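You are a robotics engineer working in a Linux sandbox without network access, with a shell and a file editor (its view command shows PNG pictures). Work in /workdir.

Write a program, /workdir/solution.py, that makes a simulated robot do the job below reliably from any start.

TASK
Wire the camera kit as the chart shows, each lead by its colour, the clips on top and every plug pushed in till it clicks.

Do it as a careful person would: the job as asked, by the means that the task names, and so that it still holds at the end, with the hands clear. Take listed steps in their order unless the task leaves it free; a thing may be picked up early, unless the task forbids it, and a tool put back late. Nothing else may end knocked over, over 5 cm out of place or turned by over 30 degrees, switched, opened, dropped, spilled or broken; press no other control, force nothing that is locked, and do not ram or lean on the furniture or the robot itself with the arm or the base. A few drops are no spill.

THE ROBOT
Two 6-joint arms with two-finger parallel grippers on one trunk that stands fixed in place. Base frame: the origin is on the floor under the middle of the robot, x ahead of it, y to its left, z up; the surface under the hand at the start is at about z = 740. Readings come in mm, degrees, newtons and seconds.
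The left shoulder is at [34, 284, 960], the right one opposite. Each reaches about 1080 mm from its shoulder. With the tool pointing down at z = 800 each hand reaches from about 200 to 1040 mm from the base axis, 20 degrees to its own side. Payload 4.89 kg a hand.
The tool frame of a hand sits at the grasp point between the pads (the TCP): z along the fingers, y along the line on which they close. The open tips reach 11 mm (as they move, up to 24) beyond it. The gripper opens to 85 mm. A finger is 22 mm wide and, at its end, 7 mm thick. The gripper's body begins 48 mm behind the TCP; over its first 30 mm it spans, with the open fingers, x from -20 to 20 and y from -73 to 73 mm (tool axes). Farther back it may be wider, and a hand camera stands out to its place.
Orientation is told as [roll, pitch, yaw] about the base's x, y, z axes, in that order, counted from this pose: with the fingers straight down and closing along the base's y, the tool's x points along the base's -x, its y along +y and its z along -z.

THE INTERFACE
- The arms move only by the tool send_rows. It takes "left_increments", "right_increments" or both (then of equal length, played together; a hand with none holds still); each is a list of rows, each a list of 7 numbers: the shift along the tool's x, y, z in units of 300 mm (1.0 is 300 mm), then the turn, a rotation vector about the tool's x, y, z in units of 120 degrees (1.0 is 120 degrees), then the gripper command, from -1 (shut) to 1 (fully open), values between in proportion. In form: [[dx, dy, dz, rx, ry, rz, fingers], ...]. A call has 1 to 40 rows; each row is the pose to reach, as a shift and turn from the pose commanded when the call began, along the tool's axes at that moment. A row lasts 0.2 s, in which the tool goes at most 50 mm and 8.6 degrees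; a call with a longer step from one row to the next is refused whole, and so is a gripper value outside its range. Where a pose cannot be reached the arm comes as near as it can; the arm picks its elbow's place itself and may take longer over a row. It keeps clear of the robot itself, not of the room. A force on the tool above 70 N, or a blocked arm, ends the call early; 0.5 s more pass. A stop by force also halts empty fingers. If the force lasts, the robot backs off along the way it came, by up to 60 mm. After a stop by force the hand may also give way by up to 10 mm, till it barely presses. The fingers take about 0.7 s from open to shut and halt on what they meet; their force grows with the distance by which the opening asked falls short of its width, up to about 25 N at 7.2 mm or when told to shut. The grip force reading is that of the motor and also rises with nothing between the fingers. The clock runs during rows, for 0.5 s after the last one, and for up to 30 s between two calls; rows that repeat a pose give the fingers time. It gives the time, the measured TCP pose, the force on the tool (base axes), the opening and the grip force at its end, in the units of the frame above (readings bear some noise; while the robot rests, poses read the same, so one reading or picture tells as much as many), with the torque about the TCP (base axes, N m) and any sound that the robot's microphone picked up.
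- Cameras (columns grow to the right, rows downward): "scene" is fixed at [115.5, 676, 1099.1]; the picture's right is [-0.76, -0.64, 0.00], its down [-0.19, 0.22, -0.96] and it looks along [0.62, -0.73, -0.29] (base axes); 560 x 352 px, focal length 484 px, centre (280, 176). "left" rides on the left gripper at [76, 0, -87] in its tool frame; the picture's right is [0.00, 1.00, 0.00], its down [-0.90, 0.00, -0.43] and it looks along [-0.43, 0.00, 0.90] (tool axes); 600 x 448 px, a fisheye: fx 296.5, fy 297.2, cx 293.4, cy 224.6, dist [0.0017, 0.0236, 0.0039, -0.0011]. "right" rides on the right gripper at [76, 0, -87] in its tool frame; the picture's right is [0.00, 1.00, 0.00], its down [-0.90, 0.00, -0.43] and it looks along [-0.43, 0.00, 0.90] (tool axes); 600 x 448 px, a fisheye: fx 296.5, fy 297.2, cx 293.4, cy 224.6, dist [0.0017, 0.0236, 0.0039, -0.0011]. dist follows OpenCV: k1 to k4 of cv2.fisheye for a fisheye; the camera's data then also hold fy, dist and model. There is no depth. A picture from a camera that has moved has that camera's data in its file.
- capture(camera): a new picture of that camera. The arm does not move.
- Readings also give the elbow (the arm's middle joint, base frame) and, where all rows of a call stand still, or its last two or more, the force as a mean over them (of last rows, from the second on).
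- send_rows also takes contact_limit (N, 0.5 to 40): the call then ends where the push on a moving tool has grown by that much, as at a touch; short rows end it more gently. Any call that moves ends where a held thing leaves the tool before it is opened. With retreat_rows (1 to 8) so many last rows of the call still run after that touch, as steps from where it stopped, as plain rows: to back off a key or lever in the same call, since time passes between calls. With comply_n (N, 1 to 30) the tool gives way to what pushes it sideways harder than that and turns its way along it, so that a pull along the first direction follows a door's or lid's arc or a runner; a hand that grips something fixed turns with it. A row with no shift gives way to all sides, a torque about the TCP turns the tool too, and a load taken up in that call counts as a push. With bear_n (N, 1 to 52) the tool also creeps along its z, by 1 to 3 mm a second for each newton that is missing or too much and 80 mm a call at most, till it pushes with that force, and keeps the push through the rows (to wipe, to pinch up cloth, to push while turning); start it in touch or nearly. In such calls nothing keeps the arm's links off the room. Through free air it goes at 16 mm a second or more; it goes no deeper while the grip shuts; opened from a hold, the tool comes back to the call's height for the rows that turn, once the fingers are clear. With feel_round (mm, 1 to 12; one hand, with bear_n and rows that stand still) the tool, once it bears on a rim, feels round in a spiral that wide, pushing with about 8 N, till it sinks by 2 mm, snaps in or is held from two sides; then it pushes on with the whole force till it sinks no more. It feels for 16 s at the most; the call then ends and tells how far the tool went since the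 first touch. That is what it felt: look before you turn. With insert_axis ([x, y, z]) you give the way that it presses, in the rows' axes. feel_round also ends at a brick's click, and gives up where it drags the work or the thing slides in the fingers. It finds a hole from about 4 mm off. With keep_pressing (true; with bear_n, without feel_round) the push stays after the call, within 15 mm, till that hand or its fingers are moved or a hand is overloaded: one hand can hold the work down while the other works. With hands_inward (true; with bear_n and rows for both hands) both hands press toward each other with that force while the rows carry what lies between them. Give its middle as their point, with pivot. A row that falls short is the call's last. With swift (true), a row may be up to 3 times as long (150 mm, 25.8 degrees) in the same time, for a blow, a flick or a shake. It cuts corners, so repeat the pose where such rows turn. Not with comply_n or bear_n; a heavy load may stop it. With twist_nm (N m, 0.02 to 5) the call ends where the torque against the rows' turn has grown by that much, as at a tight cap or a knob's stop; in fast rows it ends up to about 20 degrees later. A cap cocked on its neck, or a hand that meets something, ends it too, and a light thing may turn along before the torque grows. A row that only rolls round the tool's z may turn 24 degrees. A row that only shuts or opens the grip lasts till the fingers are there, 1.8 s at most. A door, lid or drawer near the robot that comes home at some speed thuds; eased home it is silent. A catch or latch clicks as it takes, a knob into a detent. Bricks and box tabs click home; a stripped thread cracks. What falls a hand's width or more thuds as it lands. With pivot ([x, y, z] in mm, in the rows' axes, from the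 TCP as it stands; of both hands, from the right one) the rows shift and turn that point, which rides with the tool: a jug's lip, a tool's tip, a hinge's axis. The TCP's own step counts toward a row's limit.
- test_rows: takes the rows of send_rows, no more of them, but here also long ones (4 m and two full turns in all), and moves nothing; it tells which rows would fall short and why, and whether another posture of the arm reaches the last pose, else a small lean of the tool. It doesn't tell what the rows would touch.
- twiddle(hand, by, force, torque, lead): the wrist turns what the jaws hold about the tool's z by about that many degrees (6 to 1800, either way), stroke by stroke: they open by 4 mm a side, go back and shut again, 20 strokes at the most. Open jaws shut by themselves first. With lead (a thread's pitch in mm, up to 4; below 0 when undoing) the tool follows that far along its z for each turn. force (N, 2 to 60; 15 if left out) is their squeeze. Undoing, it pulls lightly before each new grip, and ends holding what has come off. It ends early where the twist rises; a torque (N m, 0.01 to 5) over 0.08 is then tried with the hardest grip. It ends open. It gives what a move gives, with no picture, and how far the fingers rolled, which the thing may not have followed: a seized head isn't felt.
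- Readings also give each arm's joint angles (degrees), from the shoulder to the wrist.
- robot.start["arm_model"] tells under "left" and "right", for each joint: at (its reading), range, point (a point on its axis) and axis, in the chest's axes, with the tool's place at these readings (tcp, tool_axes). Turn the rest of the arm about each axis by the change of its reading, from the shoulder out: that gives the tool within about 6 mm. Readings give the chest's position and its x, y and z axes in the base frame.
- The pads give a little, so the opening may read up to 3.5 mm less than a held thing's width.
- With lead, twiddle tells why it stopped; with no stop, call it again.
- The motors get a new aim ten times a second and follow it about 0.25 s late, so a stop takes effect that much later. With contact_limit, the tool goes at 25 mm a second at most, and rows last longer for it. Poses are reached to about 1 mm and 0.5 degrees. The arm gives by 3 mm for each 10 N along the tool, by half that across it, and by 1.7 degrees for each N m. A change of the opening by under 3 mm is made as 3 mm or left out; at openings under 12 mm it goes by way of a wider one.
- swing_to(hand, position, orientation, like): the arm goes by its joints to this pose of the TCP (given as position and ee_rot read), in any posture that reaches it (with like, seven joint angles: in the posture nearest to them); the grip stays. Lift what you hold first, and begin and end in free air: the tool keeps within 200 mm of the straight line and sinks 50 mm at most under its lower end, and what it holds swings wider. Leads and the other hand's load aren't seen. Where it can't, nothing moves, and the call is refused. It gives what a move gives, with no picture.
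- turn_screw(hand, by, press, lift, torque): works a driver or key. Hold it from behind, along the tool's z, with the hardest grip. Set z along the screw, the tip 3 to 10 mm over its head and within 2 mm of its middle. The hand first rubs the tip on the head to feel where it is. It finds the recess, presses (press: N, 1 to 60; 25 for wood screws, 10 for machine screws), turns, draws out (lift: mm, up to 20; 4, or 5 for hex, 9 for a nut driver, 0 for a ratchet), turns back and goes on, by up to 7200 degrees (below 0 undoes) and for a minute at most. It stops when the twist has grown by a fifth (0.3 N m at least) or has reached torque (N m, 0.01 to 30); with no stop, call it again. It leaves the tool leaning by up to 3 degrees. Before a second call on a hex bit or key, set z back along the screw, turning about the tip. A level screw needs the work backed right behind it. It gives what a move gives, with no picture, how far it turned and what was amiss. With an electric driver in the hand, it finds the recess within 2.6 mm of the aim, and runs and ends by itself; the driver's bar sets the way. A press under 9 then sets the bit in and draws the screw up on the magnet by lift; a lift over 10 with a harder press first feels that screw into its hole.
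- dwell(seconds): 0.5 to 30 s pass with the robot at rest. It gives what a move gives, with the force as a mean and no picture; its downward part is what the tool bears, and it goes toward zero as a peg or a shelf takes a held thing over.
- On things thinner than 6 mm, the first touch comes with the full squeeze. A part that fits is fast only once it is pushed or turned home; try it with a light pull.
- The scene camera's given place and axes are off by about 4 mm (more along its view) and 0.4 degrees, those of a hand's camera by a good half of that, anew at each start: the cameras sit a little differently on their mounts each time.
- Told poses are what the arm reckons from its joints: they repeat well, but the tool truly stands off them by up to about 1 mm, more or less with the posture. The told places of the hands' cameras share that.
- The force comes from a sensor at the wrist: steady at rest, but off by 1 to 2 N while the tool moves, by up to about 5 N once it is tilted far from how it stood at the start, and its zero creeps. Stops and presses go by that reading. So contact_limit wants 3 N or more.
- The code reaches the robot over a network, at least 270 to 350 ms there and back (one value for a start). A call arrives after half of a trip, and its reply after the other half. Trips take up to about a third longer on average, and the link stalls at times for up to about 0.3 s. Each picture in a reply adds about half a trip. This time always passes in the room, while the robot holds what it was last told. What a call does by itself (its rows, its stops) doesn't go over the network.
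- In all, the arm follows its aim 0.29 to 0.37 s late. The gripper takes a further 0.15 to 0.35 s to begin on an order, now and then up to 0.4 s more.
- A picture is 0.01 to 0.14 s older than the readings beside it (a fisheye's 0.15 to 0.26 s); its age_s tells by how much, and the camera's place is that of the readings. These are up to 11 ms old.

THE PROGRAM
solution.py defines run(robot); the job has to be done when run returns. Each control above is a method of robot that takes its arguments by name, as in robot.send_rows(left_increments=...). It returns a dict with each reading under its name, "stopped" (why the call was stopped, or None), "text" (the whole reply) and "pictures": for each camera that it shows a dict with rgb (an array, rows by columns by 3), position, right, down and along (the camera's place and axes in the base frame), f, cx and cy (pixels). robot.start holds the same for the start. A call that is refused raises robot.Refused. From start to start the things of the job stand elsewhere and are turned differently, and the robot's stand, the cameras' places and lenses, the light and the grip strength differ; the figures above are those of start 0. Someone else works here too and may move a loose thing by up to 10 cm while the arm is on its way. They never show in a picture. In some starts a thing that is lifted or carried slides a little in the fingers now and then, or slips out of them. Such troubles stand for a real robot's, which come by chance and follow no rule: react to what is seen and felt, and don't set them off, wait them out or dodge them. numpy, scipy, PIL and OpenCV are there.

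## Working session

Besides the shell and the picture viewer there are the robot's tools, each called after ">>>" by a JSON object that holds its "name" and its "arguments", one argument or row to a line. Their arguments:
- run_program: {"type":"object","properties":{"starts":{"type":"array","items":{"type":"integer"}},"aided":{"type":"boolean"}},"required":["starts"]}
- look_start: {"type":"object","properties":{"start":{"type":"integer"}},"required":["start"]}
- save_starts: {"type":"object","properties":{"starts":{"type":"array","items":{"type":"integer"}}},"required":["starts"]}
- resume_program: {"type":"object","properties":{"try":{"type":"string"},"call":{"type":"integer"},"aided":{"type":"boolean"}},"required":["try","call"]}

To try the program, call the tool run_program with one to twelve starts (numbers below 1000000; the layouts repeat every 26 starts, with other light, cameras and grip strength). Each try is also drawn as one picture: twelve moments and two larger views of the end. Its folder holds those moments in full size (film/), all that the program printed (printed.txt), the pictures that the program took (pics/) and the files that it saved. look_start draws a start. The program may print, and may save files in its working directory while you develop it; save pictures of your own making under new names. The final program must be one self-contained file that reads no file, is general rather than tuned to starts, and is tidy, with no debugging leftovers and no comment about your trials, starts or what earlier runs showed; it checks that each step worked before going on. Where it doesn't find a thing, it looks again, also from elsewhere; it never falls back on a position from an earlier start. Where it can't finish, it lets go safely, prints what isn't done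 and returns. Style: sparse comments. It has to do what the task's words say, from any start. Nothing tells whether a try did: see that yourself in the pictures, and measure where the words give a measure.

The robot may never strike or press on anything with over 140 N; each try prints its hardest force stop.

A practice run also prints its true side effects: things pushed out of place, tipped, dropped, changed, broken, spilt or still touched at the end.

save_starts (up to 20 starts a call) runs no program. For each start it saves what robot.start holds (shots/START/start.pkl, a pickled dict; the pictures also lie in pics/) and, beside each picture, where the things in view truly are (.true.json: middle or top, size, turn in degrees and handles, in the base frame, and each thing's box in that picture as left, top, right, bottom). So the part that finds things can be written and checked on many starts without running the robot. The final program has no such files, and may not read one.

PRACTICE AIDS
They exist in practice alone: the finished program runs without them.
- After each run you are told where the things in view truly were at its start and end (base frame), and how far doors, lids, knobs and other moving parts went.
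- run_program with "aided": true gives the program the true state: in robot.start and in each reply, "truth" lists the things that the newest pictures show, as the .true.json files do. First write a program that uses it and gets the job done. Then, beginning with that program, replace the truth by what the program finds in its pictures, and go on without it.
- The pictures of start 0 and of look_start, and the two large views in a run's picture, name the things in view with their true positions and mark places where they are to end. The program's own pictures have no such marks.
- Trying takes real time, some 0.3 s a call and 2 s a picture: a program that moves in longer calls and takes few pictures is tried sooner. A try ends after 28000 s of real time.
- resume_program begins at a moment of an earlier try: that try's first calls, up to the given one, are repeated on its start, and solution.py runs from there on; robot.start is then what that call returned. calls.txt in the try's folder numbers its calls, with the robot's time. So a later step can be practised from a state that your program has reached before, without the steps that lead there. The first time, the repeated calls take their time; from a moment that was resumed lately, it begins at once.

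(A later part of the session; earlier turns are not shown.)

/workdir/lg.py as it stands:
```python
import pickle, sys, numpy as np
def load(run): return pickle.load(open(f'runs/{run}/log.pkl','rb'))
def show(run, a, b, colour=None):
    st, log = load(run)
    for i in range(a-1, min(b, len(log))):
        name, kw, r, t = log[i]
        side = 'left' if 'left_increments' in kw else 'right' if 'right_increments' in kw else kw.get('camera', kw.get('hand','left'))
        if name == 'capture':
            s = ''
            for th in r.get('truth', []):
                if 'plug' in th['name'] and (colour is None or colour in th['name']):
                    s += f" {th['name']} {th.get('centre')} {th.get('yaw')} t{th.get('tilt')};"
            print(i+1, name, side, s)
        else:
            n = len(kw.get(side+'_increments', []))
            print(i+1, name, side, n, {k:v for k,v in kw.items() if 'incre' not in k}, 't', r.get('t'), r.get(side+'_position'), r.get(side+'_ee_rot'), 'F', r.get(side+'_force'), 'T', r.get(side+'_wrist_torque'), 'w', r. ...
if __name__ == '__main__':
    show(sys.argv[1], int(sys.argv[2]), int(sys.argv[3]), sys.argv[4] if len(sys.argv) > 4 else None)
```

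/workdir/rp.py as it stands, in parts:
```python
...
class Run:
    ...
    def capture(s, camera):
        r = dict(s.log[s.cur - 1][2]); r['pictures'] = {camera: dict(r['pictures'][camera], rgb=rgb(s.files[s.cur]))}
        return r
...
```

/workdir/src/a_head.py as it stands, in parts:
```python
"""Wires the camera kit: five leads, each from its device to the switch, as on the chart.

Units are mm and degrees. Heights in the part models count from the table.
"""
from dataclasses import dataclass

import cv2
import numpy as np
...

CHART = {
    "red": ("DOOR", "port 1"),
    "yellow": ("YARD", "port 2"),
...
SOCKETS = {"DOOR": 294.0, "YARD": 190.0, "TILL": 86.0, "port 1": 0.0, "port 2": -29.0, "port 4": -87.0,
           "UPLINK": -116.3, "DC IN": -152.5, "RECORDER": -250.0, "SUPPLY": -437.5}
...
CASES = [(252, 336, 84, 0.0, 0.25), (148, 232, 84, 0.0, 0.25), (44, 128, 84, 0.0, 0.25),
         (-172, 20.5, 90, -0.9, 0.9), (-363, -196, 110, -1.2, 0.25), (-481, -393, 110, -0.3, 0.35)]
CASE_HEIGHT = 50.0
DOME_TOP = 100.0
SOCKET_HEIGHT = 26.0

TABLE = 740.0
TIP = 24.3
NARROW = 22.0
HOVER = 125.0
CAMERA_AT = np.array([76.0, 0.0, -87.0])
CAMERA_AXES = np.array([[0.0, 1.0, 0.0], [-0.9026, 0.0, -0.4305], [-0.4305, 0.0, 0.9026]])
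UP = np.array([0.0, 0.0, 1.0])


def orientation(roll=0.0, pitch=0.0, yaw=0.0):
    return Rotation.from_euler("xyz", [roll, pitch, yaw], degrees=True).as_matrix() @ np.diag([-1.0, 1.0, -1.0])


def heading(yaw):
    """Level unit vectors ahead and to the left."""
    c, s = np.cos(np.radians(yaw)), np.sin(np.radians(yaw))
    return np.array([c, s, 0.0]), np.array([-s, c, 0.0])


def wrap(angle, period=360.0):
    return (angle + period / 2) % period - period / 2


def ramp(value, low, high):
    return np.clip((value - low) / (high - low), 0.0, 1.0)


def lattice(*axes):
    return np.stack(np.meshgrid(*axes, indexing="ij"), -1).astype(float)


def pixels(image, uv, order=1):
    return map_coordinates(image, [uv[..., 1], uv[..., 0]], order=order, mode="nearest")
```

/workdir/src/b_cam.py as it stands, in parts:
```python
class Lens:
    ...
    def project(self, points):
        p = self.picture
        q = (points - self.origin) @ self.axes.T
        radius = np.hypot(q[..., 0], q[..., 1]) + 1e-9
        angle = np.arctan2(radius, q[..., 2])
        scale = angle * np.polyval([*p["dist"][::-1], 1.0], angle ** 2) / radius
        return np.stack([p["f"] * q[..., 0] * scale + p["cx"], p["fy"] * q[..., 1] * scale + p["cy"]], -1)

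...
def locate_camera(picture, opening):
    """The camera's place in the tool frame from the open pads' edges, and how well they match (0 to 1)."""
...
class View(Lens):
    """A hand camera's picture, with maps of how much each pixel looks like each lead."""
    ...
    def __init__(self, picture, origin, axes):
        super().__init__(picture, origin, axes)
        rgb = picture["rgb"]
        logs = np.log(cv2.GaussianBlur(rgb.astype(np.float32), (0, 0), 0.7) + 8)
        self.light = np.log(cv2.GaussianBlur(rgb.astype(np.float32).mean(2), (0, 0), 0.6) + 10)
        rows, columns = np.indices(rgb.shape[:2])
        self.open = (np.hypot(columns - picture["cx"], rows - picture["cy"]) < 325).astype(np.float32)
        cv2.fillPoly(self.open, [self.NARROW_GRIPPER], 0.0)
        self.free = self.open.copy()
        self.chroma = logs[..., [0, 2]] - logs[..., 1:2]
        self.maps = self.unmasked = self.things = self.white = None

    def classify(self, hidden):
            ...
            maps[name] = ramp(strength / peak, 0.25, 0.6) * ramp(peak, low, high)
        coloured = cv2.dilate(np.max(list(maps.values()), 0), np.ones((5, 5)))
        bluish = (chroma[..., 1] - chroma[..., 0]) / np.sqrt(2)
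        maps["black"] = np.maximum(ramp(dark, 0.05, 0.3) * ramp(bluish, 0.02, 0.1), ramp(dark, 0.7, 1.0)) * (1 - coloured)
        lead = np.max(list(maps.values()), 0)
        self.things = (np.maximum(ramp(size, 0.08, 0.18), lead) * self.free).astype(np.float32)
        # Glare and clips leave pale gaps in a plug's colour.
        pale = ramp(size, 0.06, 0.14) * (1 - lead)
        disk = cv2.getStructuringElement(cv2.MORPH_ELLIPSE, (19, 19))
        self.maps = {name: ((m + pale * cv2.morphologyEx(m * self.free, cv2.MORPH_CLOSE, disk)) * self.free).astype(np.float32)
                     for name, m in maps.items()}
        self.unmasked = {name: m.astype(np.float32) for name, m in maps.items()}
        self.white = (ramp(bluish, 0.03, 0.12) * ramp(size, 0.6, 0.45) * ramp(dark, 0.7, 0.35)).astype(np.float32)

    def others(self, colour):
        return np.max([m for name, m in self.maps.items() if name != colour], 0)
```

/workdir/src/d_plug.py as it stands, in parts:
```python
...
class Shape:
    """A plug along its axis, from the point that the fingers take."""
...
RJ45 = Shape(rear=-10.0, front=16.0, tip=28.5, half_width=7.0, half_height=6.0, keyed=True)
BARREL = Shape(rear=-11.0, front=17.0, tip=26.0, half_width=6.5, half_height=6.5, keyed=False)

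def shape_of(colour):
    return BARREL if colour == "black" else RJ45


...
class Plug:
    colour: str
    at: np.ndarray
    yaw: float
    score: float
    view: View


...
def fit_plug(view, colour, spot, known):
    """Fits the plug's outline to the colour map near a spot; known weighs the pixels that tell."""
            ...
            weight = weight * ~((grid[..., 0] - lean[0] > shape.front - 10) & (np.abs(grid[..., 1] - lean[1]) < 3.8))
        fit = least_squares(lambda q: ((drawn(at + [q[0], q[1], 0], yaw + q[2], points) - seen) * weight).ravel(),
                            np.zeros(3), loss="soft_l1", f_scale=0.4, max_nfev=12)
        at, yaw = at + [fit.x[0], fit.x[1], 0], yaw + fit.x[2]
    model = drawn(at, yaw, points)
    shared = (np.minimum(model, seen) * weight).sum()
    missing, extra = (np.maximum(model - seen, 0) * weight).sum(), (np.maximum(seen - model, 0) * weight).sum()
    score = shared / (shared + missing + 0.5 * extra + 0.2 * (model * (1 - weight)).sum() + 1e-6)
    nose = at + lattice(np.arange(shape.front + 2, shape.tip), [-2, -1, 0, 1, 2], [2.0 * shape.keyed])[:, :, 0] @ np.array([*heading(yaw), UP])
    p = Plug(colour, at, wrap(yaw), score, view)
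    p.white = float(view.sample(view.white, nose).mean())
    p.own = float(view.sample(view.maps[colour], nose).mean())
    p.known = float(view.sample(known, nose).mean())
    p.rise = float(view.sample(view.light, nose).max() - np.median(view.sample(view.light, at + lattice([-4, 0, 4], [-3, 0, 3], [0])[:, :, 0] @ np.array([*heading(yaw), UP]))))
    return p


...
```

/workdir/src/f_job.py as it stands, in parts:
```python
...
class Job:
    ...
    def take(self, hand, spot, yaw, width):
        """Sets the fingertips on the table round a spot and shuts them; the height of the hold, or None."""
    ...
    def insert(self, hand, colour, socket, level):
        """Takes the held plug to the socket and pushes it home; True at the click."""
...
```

View /workdir/v/s.png

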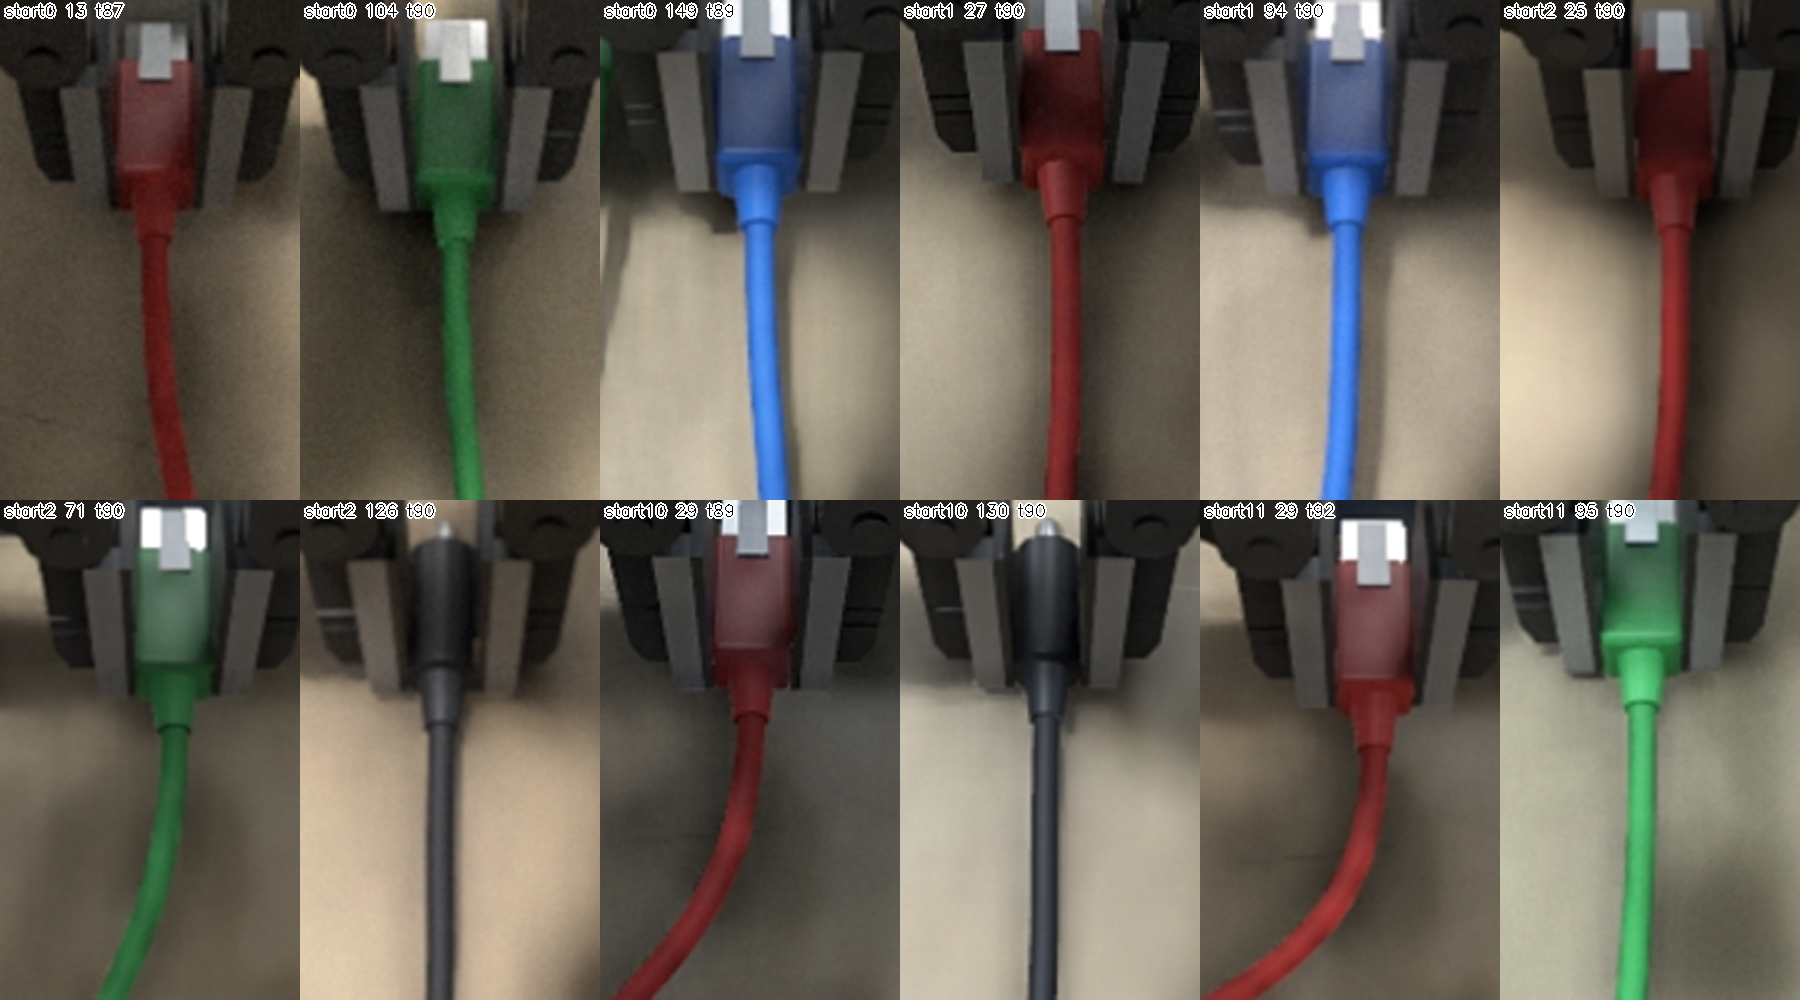

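```bash
cd /workdir && python3 - <<'EOF'
import re
a = open('src/a_head.py').read()
a = a.replace('''"""Wires the camera kit: five leads, each from its device to the switch, as on the chart.

Units are mm and degrees. Heights in the part models count from the table.
"""
from dataclasses import dataclass
''', '''"""Wires the camera kit: five leads, each from its device to the switch, as on the chart.

Units are mm and degrees. The kit's axes run into the sockets, to the left and up from the table.
"""
from dataclasses import dataclass
from itertools import permutations
''')
a = a.replace('''CHART = {
''', '''# Each lead's sockets, the left one first.
CHART = {
''')
a = a.replace('''TABLE = 740.0
TIP = 24.3
NARROW = 22.0
HOVER = 125.0
''', '''TABLE = 740.0
# The part of the table that leads may lie on, in the kit's axes.
WORKTOP = np.array([[-500.0, -660.0], [0.0, 510.0]])
# A lead's length between the points that the fingers take.
LEAD = 435.0
CABLE = 4.4

# The point between the shut pads that takes a plug's axis, and the fingertips, in the tool frame.
PINCH = np.array([0.0, 0.0, 18.3])
TIP = 24.3
NARROW, WIDE = 20.0, 32.0
HOVER = 118.0
LEANS = (-5.0, -14.0)
''')
a = a.replace('''def orientation(roll=0.0, pitch=0.0, yaw=0.0):
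    return Rotation.from_euler("xyz", [roll, pitch, yaw], degrees=True).as_matrix() @ np.diag([-1.0, 1.0, -1.0])
''', '''FINGERS_DOWN = np.diag([-1.0, 1.0, -1.0])


def orientation(yaw, lean, roll=0.0):
    return Rotation.from_euler("xyz", [roll, lean, yaw], degrees=True).as_matrix() @ FINGERS_DOWN
''').replace('UP = np.array([0.0, 0.0, 1.0])\n\n\nFINGERS_DOWN', 'UP = np.array([0.0, 0.0, 1.0])\nFINGERS_DOWN')
a = a.replace('''def pixels(image''', '''def at_height(point, height):
    return np.array([point[0], point[1], TABLE + height])


def apart(a, b):
    """Level distance."""
    return np.linalg.norm((a - b)[..., :2], axis=-1)


def disk(size):
    return cv2.getStructuringElement(cv2.MORPH_ELLIPSE, (size, size))


def pixels(image''')
open('src/a_head.py', 'w').write(a)

b = open('src/b_cam.py').read()
b = b.replace('''        self.open = (np.hypot(columns - picture["cx"], rows - picture["cy"]) < 325).astype(np.float32)
        cv2.fillPoly(self.open, [self.NARROW_GRIPPER], 0.0)
        self.free = self.open.copy()
''', '''        self.free = (np.hypot(columns - picture["cx"], rows - picture["cy"]) < 325).astype(np.float32)
        cv2.fillPoly(self.free, [self.NARROW_GRIPPER], 0.0)
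        self.open = self.free.copy()  # dbg
''')
b = b.replace('''        disk = cv2.getStructuringElement(cv2.MORPH_ELLIPSE, (19, 19))
''', '').replace('cv2.MORPH_CLOSE, disk)', 'cv2.MORPH_CLOSE, disk(19))')
open('src/b_cam.py', 'w').write(b)
EOF
cat > src/c_kit.py <<'EOF'
@dataclass(eq=False)
class Kit:
    """The row of devices: the foot of the front under port 1, and the way into the sockets."""
    origin: np.ndarray
    yaw: float

    def place(self, local):
        return self.origin + np.asarray(local, float) @ np.array([*heading(self.yaw), UP])

    def local(self, points):
        return (points - self.origin) @ np.array([*heading(self.yaw), UP]).T

    def socket(self, name, before=0.0):
        return self.place([-before, SOCKETS[name], SOCKET_HEIGHT])

    def on_worktop(self, points, margin=0.0):
        flat = self.local(points)[..., :2]
        return np.all((flat > WORKTOP[0] + margin) & (flat < WORKTOP[1] - margin), axis=-1)

    def solids(self, plugged):
        """Boxes (low corner, high corner) in the kit's axes round the cases, domes and seated plugs."""
        boxes = [([0, right, 0], [depth, left, CASE_HEIGHT]) for right, left, depth, _, _ in CASES]
        for right, left, depth, _, _ in CASES[:3]:
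            boxes.append(([4, right + 4, CASE_HEIGHT], [depth, left - 4, 66]))
            boxes.append(([11, right + 11, CASE_HEIGHT], [depth, left - 11, DOME_TOP]))
        boxes += [([-42, SOCKETS[name] - 7, SOCKET_HEIGHT - 7], [0, SOCKETS[name] + 7, SOCKET_HEIGHT + 9]) for name in plugged]
        return np.array(boxes, float)

    def hidden(self, plugged):
        """Point sets round what hides the table."""
        sets = []
        for low, high in self.solids(plugged):
            for right in np.arange(low[1] - 2, high[1] + 2, 45):
                sets.append(self.place(lattice([low[0] - 2, high[0] + 2], [right, min(right + 46, high[1] + 2)], [low[2], high[2] + 2])))
        for right in np.arange(-700, 600, 50):
            sets.append(self.place(lattice([90, 200, 400, 1000], [right, right + 52], [0, 60])))
        return sets

    def loop(self, colour):
        """The curve that a lead will lie in once both its plugs are in."""
        first, second = (self.socket(name, 36) for name in CHART[colour])
        t = np.linspace(0, 1, 60)[:, None]
        curves = [first + (second - first) * t * t * (3 - 2 * t) - 3 * t * (1 - t) * bulge * heading(self.yaw)[0]
                  for bulge in range(100, 260, 5)]
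        return min(curves, key=lambda curve: abs(apart(curve[1:], curve[:-1]).sum() - (LEAD - 40)))


EOF
python3 - <<'EOF'
old = open('/workdir/old/src_v1/c_kit.py').read()
open('/workdir/src/c_kit.py', 'a').write(old[old.index('def find_kit'):])
d = open('/workdir/old/src_v1/d_plug.py').read()
head = d[:d.index('    nose = at + lattice')]
head = head.replace('BARREL = Shape(rear=-11.0, front=17.0, tip=26.0,', 'BARREL = Shape(rear=-11.0, front=17.0, tip=25.0,')
head = head.replace('''    score: float
    view: View
''', '''    score: float
    range: float
''')
tail = '''
    def along_axis(ahead, left, up):
        return at + lattice(ahead, left, [up])[:, :, 0] @ np.array([*heading(yaw), UP])

    nose = along_axis(np.arange(shape.front + 2, shape.tip + 1), [-2, -1, 0, 1, 2], 2.0 * shape.keyed)
    if shape.keyed:
        shine = ramp(view.sample(view.white, nose).mean(), 0.1, 0.5)
    else:
        body = np.median(view.sample(view.light, along_axis([-4, 0, 4], [-3, 0, 3], 0.0)))
        shine = ramp(view.sample(view.light, nose).max() - body, 0.25, 0.5)
    shine = max(shine, 0.5 * (1 - view.sample(known, nose).mean()))
    return Plug(colour, at, wrap(yaw), score * (0.75 + 0.25 * shine), np.linalg.norm(at - view.origin))


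def find_plugs(view, colour, kit):
    """The loose plugs of one colour in a view, best first."""
    height = view.origin[2] - TABLE
    span = np.arange(-1, 1, 1.5 / min(1.4 * height, 520)) * min(1.4 * height, 520)
    plane = view.origin * [1, 1, 0] + lattice(span, span, [TABLE + shape_of(colour).half_height])[:, :, 0]
    crowded = cv2.blur(view.sample(view.things, plane), (35, 35)) > 0.6 * cv2.blur(view.sample(view.free, plane), (35, 35))
    usable = ~crowded & (apart(plane, view.origin) < 1.4 * height) & kit.on_worktop(plane, -15)
    known = (view.free * (1 - cv2.dilate(view.others(colour), np.ones((3, 3))))).astype(np.float32)
    window = disk(9).astype(np.float32) / disk(9).sum()
    mass = cv2.filter2D(view.sample(view.maps[colour], plane) * usable, -1, window)
    mass /= np.maximum(cv2.filter2D(view.sample(known, plane), -1, window), 0.6)
    fits = []
    while len(fits) < 5 and mass.max() > 0.55:
        i, j = np.unravel_index(mass.argmax(), mass.shape)
        fits.append(fit_plug(view, colour, plane[i, j], known))
        cv2.circle(mass, (int(j), int(i)), 10, 0.0, -1)
    plugs = []
    for plug in sorted(fits, key=lambda p: -p.score):
        if plug.score > 0.6 and all(apart(plug.at, other.at) > 12 for other in plugs):
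            plugs.append(plug)
    return plugs[:2]


def straight(start, end, way, count):
    """Samples of an edge and of its mirror image, each with the way across it."""
    return [[point * mirror, np.multiply(way, mirror)] for point in np.linspace(start, end, count) for mirror in ([1, 1, 1], [1, -1, 1])]


def rounded(x, radius, angles):
    return [[(x, radius * np.sin(a), radius * np.cos(a)), (0, np.sin(a), np.cos(a))] for a in np.radians(angles)]


# The edges that the hand's camera sees on a plug between the pads.
HELD_EDGES = {
    RJ45: np.array(straight((28.5, 1, 3), (28.5, 4.6, 3), (1, 0, 0), 3) + straight((16, 3.9, 5), (16, 5.6, 5), (1, 0, 0), 3)
                   + straight((9.3, 0.3, 7), (9.3, 1.7, 7), (1, 0, 0), 3) + straight((11, 2.8, 6.8), (14, 2.8, 6.4), (0, 1, 0), 2)
                   + straight((-10, 4.9, -6), (-10, 6, -6), (1, 0, 0), 2) + straight((-10, 1, 6), (-10, 5, 6), (1, 0, 0), 2)
                   + straight((-16, 3.4, 0), (-19, 3.1, 0), (0, 1, 0), 2) + straight((-22, 2.2, 0), (-24, 2.2, 0), (0, 1, 0), 1)
                   + rounded(-20, 3, [-35, -12, 12, 35])),
    BARREL: np.array(rounded(24.7, 1.7, [-50, -25, 0, 25, 50]) + straight((23, 1.8, 0), (24.3, 1.8, 0), (0, 1, 0), 2)
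                     + rounded(15.6, 6.5, [-45, -30, -8, 0, 8, 30, 45]) + rounded(-11.3, 6.5, [-30, -10, 10, 30])
                     + straight((-17, 3.2, 0), (-20, 2.7, 0), (0, 1, 0), 3) + straight((-22.5, 2.2, 0), (-24, 2.2, 0), (0, 1, 0), 2)
                     + rounded(-20.5, 2.8, [-35, -12, 12, 35])),
}


def fit_held(view, shape, origin, axes):
    """A held plug's origin and axes (rows), how far its nose has dipped from the pose expected, and the match (0 to 1)."""
    logs = np.log(cv2.GaussianBlur(view.picture["rgb"].astype(np.float32), (0, 0), 0.6) + 12)
    points, ways = HELD_EDGES[shape].transpose(1, 0, 2)

    def drawn(pose, points):
        c, s = np.cos(np.radians(pose[..., 3:])), np.sin(np.radians(pose[..., 3:]))
        x, y, z = points.T
        local = np.stack(np.broadcast_arrays(c * x + s * z, y, c * z - s * x), -1) + pose[..., None, :3]
        return view.project(origin + local @ axes)

    def contrast(uv, gap):
        sides = [cv2.remap(logs, (uv + side * gap).astype(np.float32), None, cv2.INTER_LINEAR) for side in (1, -1)]
        return np.linalg.norm(sides[0] - sides[1], axis=-1)

    normal = drawn(np.zeros(4), points + 0.1 * ways) - drawn(np.zeros(4), points)
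    normal /= np.linalg.norm(normal, axis=1, keepdims=True)
    spread = np.array([2.5, 1.0, 1.1, 6.0])
    poses = lattice(np.arange(-7, 7.1, 0.5), np.arange(-0.8, 0.9, 0.4), np.arange(-6, 3.1), np.arange(-20, 13, 2)).reshape(-1, 4)
    match = np.sqrt(np.minimum(contrast(drawn(poses, points), 0.9 * normal) / 0.8, 1)).mean(1)
    best = (match - 0.003 * np.sum((poses / spread) ** 2, 1)).argmax()
    pose = poses[best]
    steps = np.arange(-1.6, 1.61, 0.1)
    for _ in range(2):
        across = drawn(pose, points)[:, None] + steps[:, None] * normal[:, None]
        rise = contrast(across, 0.7 * normal[:, None])
        edges = across[np.arange(len(points)), rise.argmax(1)]
        weight = ramp(rise.max(1), 0.04, 0.25) * (np.abs(steps[rise.argmax(1)]) < 1.55)
        pose = least_squares(lambda q: np.append(((drawn(q, points) - edges) * normal).sum(1) * weight, 0.6 * q / spread),
                             pose, loss="soft_l1", f_scale=0.4).x
    dipped = Rotation.from_euler("y", pose[3], degrees=True).as_matrix().T @ axes
    return origin + pose[:3] @ axes, dipped, pose[3], match[best]


def held_rightly(view, colour, origin, axes):
    """Whether the plug between the pads has this colour and, if it has a clip, has it on top."""
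    def patch(ahead, left, up):
        return origin + lattice(ahead, left, [up])[:, :, 0] @ axes

    relief = patch(np.arange(-19, -11), [-1.5, 0, 1.5], 3.0)
    shares = {name: view.sample(image, relief).mean() for name, image in view.unmasked.items() if name != "black"}
    likeliest = max(shares, key=shares.get)
    if (likeliest if shares[likeliest] > 0.4 else "black") != colour:
        return False
    palest = np.log(view.picture["rgb"].min(2).astype(np.float32) + 12)
    clip, beside = (view.sample(palest, patch([11, 12, 13, 14], left, 6.3)).mean() for left in ([-1, 0, 1], [-4.6, 4.6]))
    view.clip = clip - beside  # dbg
    return colour == "black" or clip - beside > 0.08


'''
open('/workdir/src/d_plug.py', 'w').write(head + tail)
EOF
cat > src/e_surface.py <<'EOF'
class Surface:
    """The table from above: a layer for each lead's colour, and one for anything at all."""

    CELL = 1.5

    def __init__(self, kit):
        self.kit = kit
        ahead, left = (np.arange(low - 30, high + 30, self.CELL) for low, high in WORKTOP.T)
        self.cells = kit.place(lattice(ahead, left, [3.0])[:, :, 0])
        self.layers = {name: np.zeros(self.cells.shape[:2], np.float32) for name in [*CHART, "things"]}
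        self.sharpness = np.zeros(self.cells.shape[:2], np.float32)

    def update(self, view, plugged):
        height = view.origin[2] - TABLE
        distance = np.linalg.norm(self.cells - view.origin, axis=2)
        sharpness = height / distance ** 2 * (view.sample(view.free, self.cells) > 0.99) * (distance < 1.8 * height)
        better = sharpness > self.sharpness
        self.sharpness[better] = sharpness[better]
        self.layers["things"][better] = view.sample(view.things, self.cells)[better]
        for colour, sockets in CHART.items():
            # A cable sags from a seated plug to the table.
            reach = np.min([apart(self.cells, self.kit.socket(name)) if name in plugged else distance + 1e3 for name in sockets], 0)
            rise = (SOCKET_HEIGHT - 3) * np.exp(-(np.maximum(reach - 40, 0) / 60) ** 2)
            self.layers[colour][better] = view.sample(view.maps[colour], self.cells + rise[..., None] * UP)[better]

    def moved(self, colour):
        self.sharpness *= 0.25
        self.layers[colour][:] = 0

    def sample(self, layer, points):
        index = (self.kit.local(points)[..., :2] - WORKTOP[0] + 30) / self.CELL
        return map_coordinates(layer, np.moveaxis(index, -1, 0), order=1)

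    def union(self, colours):
        return np.max([self.layers[colour] for colour in colours] or [0 * self.sharpness], 0)

    def foreign(self, colour):
        return self.union(other for other in CHART if other != colour)

    def crowd(self, colour):
        """A layer that grows from 0 to 1 toward the other leads."""
        thick = cv2.GaussianBlur(self.foreign(colour), (0, 0), 1.0) > 0.45
        gap = cv2.distanceTransform((~thick).astype(np.uint8), cv2.DIST_L2, 3) * self.CELL
        return cv2.GaussianBlur(ramp(gap, 45, 15).astype(np.float32), (0, 0), 5)

    def clutter(self, others, spot, yaw, width, ahead=12.5):
        """The area (mm2) of the others' layer, or of anything, where the fingers come down, and on what they take."""
        side = opening_for(width) / 2 + 9
        grid = lattice(np.arange(-12.5, ahead), np.arange(-side, side + 0.1))
        points = spot + grid @ np.array(heading(yaw))
        foreign = ramp(self.sample(others, points), 0.35, 0.7)
        anything = self.sample(self.layers["things"], points) * (np.abs(grid[..., 1]) > width / 2 + 6)
        wanted = (grid[..., 0] < 13) | (np.abs(grid[..., 1]) < 4)
        return float((np.maximum(foreign, anything) * wanted).sum())

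    def trace(self, colour, spot, yaw):
        """Follows a cable from a spot along a heading: its points, 5 mm apart, and their headings."""
        own = self.layers[colour]
        trail = own + 0.3 * self.foreign(colour)
        turns, steps, shifts = np.arange(-25, 26, 2.5), np.arange(3, 16), np.arange(-4, 4.1, 0.5)
        spots, yaws = [spot], [yaw]
        for _ in range(int((LEAD - 40) / 5)):
            score = self.sample(trail, np.array([spot + np.outer(steps, heading(yaw + turn)[0]) for turn in turns])).mean(1)
            if score.max() < 0.2:
                break
            yaw += 0.7 * turns[score > 0.9 * score.max()].mean()
            spot = spot + 5 * heading(yaw)[0]
            across = spot + np.outer(shifts, heading(yaw)[1])
            weight = self.sample(own, across) + 0.02
            spot = (spot + weight @ across / weight.sum()) / 2
            spots.append(spot)
            yaws.append(yaw)
        return np.array(spots), np.array(yaws)

    def cable_at(self, colour, spot, yaw):
        """The middle and heading of the cable near a spot, and how surely it is there (0 to 1)."""
        trials = [(spot + shift * heading(yaw)[1], yaw + turn) for shift in np.arange(-10, 10.1, 0.5) for turn in range(-24, 25, 4)]
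        strip = lattice(np.arange(-11, 12, 2), [-1.2, 0, 1.2])
        scores = self.sample(self.layers[colour], np.array([at + strip @ np.array(heading(angle)) for at, angle in trials])).mean((1, 2))
        return *trials[scores.argmax()], scores.max()


def opening_for(width):
    return NARROW if width > 2 * CABLE else 13.0


EOF
git mv src/e_hand.py src/f_hand.py 2>/dev/null || mv src/e_hand.py src/f_hand.py; mv src/f_job.py src/g_job.py
cat > src/f_hand.py <<'EOF'
# Boxes round the nearly shut gripper and its camera: from, to, half width, and height over the fingertips from, to.
GRIPPER = [(-11, 11, 21, 0, 38), (-20, 20, 26, 38, 72), (-14, 14, 44, 42, 72), (-20, 20, 70, 72, 102),
           (-45, 45, 70, 102, 130), (-105, -40, 25, 85, 130)]
GRIPPER_POINTS = np.vstack([lattice(-np.linspace(back, front, 7), np.linspace(-half, half, 13), TIP - np.linspace(low, high, 6)).reshape(-1, 3)
                            for back, front, half, low, high in GRIPPER])


def standing(lean):
    """The pinch point's height when the fingertips stand on the table."""
    return (TIP - PINCH[2]) * np.cos(np.radians(lean)) + 11 * abs(np.sin(np.radians(lean)))


class Hand:
    """One arm with its gripper and camera.

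    A stop is (place, yaw, lean); its place is that of self.point, which rides with the tool.
    """

    WRIST, REACH, TWIST = 242.0, 912.0, 165.0

    def __init__(self, robot, side, sounds):
        self.robot, self.side, self.sounds = robot, side, sounds
        self.sign = 1 if side == "left" else -1
        self.shoulder = np.add(robot.start["chest position"], robot.start["arm_model"][side]["point"][0])
        self.reply = robot.start
        self.tcp, self.axes = self.measured
        self.point = PINCH
        self.opening = NARROW
        picture = robot.start["pictures"][side]
        self.told_offset = picture["position"] - self.tcp - self.tool_axes(picture) @ CAMERA_AT
        place, match = locate_camera(picture, self.width)
        self.camera_at = place if match > 0.7 else CAMERA_AT

    @property
    def measured(self):
        roll, lean, yaw = self.reply[self.side + "_ee_rot"]
        return np.array(self.reply[self.side + "_position"], float), orientation(yaw, lean, roll)

    @property
    def position(self):
        tcp, axes = self.measured
        return tcp + axes @ self.point

    @property
    def force(self):
        return np.array(self.reply[self.side + "_force"], float)

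    @property
    def width(self):
        return self.reply[self.side + "_gripper_width"]

    @property
    def aim(self):
        """The stop commanded last."""
        _, lean, yaw = Rotation.from_matrix(self.axes @ FINGERS_DOWN).as_euler("xyz", degrees=True)
        bearing = self.bearing(self.tcp)
        return self.tcp + self.axes @ self.point, bearing + wrap(yaw - bearing), lean

    def bearing(self, place):
        """The yaw at which the last joint is in the middle of its range."""
        x, y, _ = place - self.shoulder
        return np.degrees(np.arctan2(y, x)) + 12 * self.sign

    def stretch(self, place, yaw, lean):
        """The share of the arm's reach that the pinch point takes at a stop."""
        if abs(yaw - self.bearing(place)) > self.TWIST:
            return np.inf
        return np.linalg.norm(place - orientation(yaw, lean)[:, 2] * (self.WRIST + PINCH[2]) - self.shoulder) / self.REACH

    @staticmethod
    def tool_axes(picture):
        return Rotation.from_matrix(np.array([picture["right"], picture["down"], picture["along"]]).T @ CAMERA_AXES).as_matrix()

    def look(self):
        reply = self.robot.capture(camera=self.side)
        self.listen(reply)
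        picture = reply["pictures"][self.side]
        axes = self.tool_axes(picture)
        tcp = picture["position"] - self.told_offset - axes @ CAMERA_AT
        view = View(picture, tcp + axes @ self.camera_at, CAMERA_AXES @ axes.T)
        view.tcp, view.tool = tcp, axes  # dbg
        return view

    def listen(self, reply):
        if reply.get("heard"):
            self.sounds.append(str(reply["heard"]))

    def poses(self, stops, step):
        """TCP poses, a row apart, through the stops."""
        poses, last = [], np.hstack(self.aim)
        for stop in map(np.hstack, stops):
            change = stop - last
            count = max(1, int(np.ceil(max(np.linalg.norm(change[:3]) / step, np.linalg.norm(change[3:]) / 7.5))))
            for between in np.linspace(last, stop, count + 1)[1:]:
                axes = orientation(*between[3:])
                poses.append((between[:3] - axes @ self.point, axes))
            last = stop
        return poses

    def rows(self, poses):
        grip = self.opening / 42.5 - 1
        return [[*(self.axes.T @ (tcp - self.tcp) / 300).tolist(),
                 *(Rotation.from_matrix(self.axes.T @ axes).as_rotvec(degrees=True) / 120).tolist(), grip] for tcp, axes in poses]

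    def arrived(self, reply, pose):
        """Takes in the reply to rows that end in a pose; whether the hand got there."""
        self.reply = reply
        self.listen(reply)
        (tcp, axes), (true_tcp, true_axes) = pose, self.measured
        if reply["stopped"] or "out of reach" in reply["text"] or np.linalg.norm(tcp - true_tcp) > 12:
            self.tcp, self.axes = true_tcp, true_axes
            return False
        trust = 0.3 * (np.linalg.norm(self.force) < 3)
        slip = Rotation.from_matrix(axes.T @ true_axes).as_rotvec()
        self.tcp, self.axes = tcp + trust * (true_tcp - tcp), axes @ Rotation.from_rotvec(trust * slip).as_matrix()
        return True

    def follow(self, poses, **options):
        for first in range(0, len(poses), 40):
            part = poses[first:first + 40]
            if not self.arrived(self.robot.send_rows(**{self.side + "_increments": self.rows(part)}, **options), part[-1]):
                return False
        return True

    def move(self, *stops, step=42.0, **options):
        """Goes through the stops; False if something ended the move early."""
        return self.follow(self.poses(stops, step), **options)

    def shift(self, offset, **options):
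        place, yaw, lean = self.aim
        return self.move((place + offset, yaw, lean), **options)

    def grip(self, opening):
        self.opening = opening
        self.follow([(self.tcp, self.axes)])

    def rise(self):
        """The stop, if one is needed, that lifts the hand clear."""
        place, yaw, lean = self.aim
        return [(at_height(place, HOVER - 25), yaw, lean)] if place[2] < TABLE + HOVER - 30 else []

    def travel(self, place, yaw, lean):
        """Goes to a stop in free air, or as near as the arm reaches."""
        for _ in range(30):
            if not 1 < self.stretch(place, yaw, lean) < np.inf:
                break
            place = place + 5 * (self.shoulder - place) * [1, 1, 0] / apart(self.shoulder, place)
        self.opening = NARROW
        return self.move(*self.rise(), (place, yaw, lean))

    def let_go(self, opening):
        self.point = PINCH
        self.grip(opening)
        place, yaw, lean = self.aim
        self.move((place + 20 * UP, yaw, lean), (at_height(place, HOVER - 25), yaw, lean), step=25)


def move_together(robot, plans):
    """Moves both hands at once; plans maps a hand to its stops."""
    paths = {hand: hand.poses(stops, 42.0) for hand, stops in plans.items()}
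    count = max(len(path) for path in paths.values())
    paths = {hand: path + path[-1:] * (count - len(path)) for hand, path in paths.items()}
    for first in range(0, count, 40):
        parts = {hand: path[first:first + 40] for hand, path in paths.items()}
        reply = robot.send_rows(**{hand.side + "_increments": hand.rows(part) for hand, part in parts.items()})
        if not all([hand.arrived(reply, part[-1]) for hand, part in parts.items()]):
            return


EOF
python3 - <<'EOF'
import pickle
s=pickle.load(open('/workdir/shots/5/start.pkl','rb'))
print([k for k in s]); print(s['chest position'] if 'chest position' in s else None); print(s['arm_model']['right']['point'][0])
import sys; sys.path.insert(0,'/workdir')
import lg,glob
for d in sorted(glob.glob('/workdir/runs/010*')):
    import os; os.chdir('/workdir')
    st,log=lg.load(d.split('/')[-1])
    for n,kw,r,t in log:
        if 'out of reach' in r['text']:
            print(d, [k for k in r if 'left' not in k and 'right' not in k]); print(r['text'][:600]); raise SystemExit
EOF
```

```text
['stopped', 'text', 't', 'left_position', 'left_ee_rot', 'left_force', 'left_wrist_torque', 'left_gripper_width', 'left_gripper_force', 'left_joint angles', 'left_elbow', 'right_position', 'right_ee_rot', 'right_force', 'right_wrist_torque', 'right_gripper_width', 'right_gripper_force', 'right_joint angles', 'right_elbow', 'chest position', 'chest axes', 'pictures', 'arm_model']
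[0.1, -0.1, 959.8]
[60.0, -420.0, 0.0]
/workdir/runs/010_start5 ['stopped', 'text', 't', 'chest position', 'chest axes', 'heard', 'truth', 'pictures']
t: 140.4
left_position: [862.4, -33.7, 784.8]
left_ee_rot: [0.0, 0.5, -0.3]
left_force: [-14.3, 0.5, 2.9]
left_wrist_torque: [-0.08, 0.24, 0.02]
left_gripper_width: 14.1
left_gripper_force: 21.9
left_joint angles: [21.1, 84.7, 0.0, 1.3, 85.5, 89.8, 20.7]
left_elbow: [452.1, 261.1, 999.8]
left hand out of reach, approached as far as the arm can: row 6 (row 6: joint 3 at its end (1 is at the shoulder); short by 4.0 mm and 0.0 degrees)
right_position: [517.9, -519.5, 1028.5]
right_ee_rot: [0.2, -0.3, 0.1]
right_force: [-0.3, 0.1, -0.1]
right_wrist_torque: [0.0, -0.05, -0.01]
right_gripper_width: 
```

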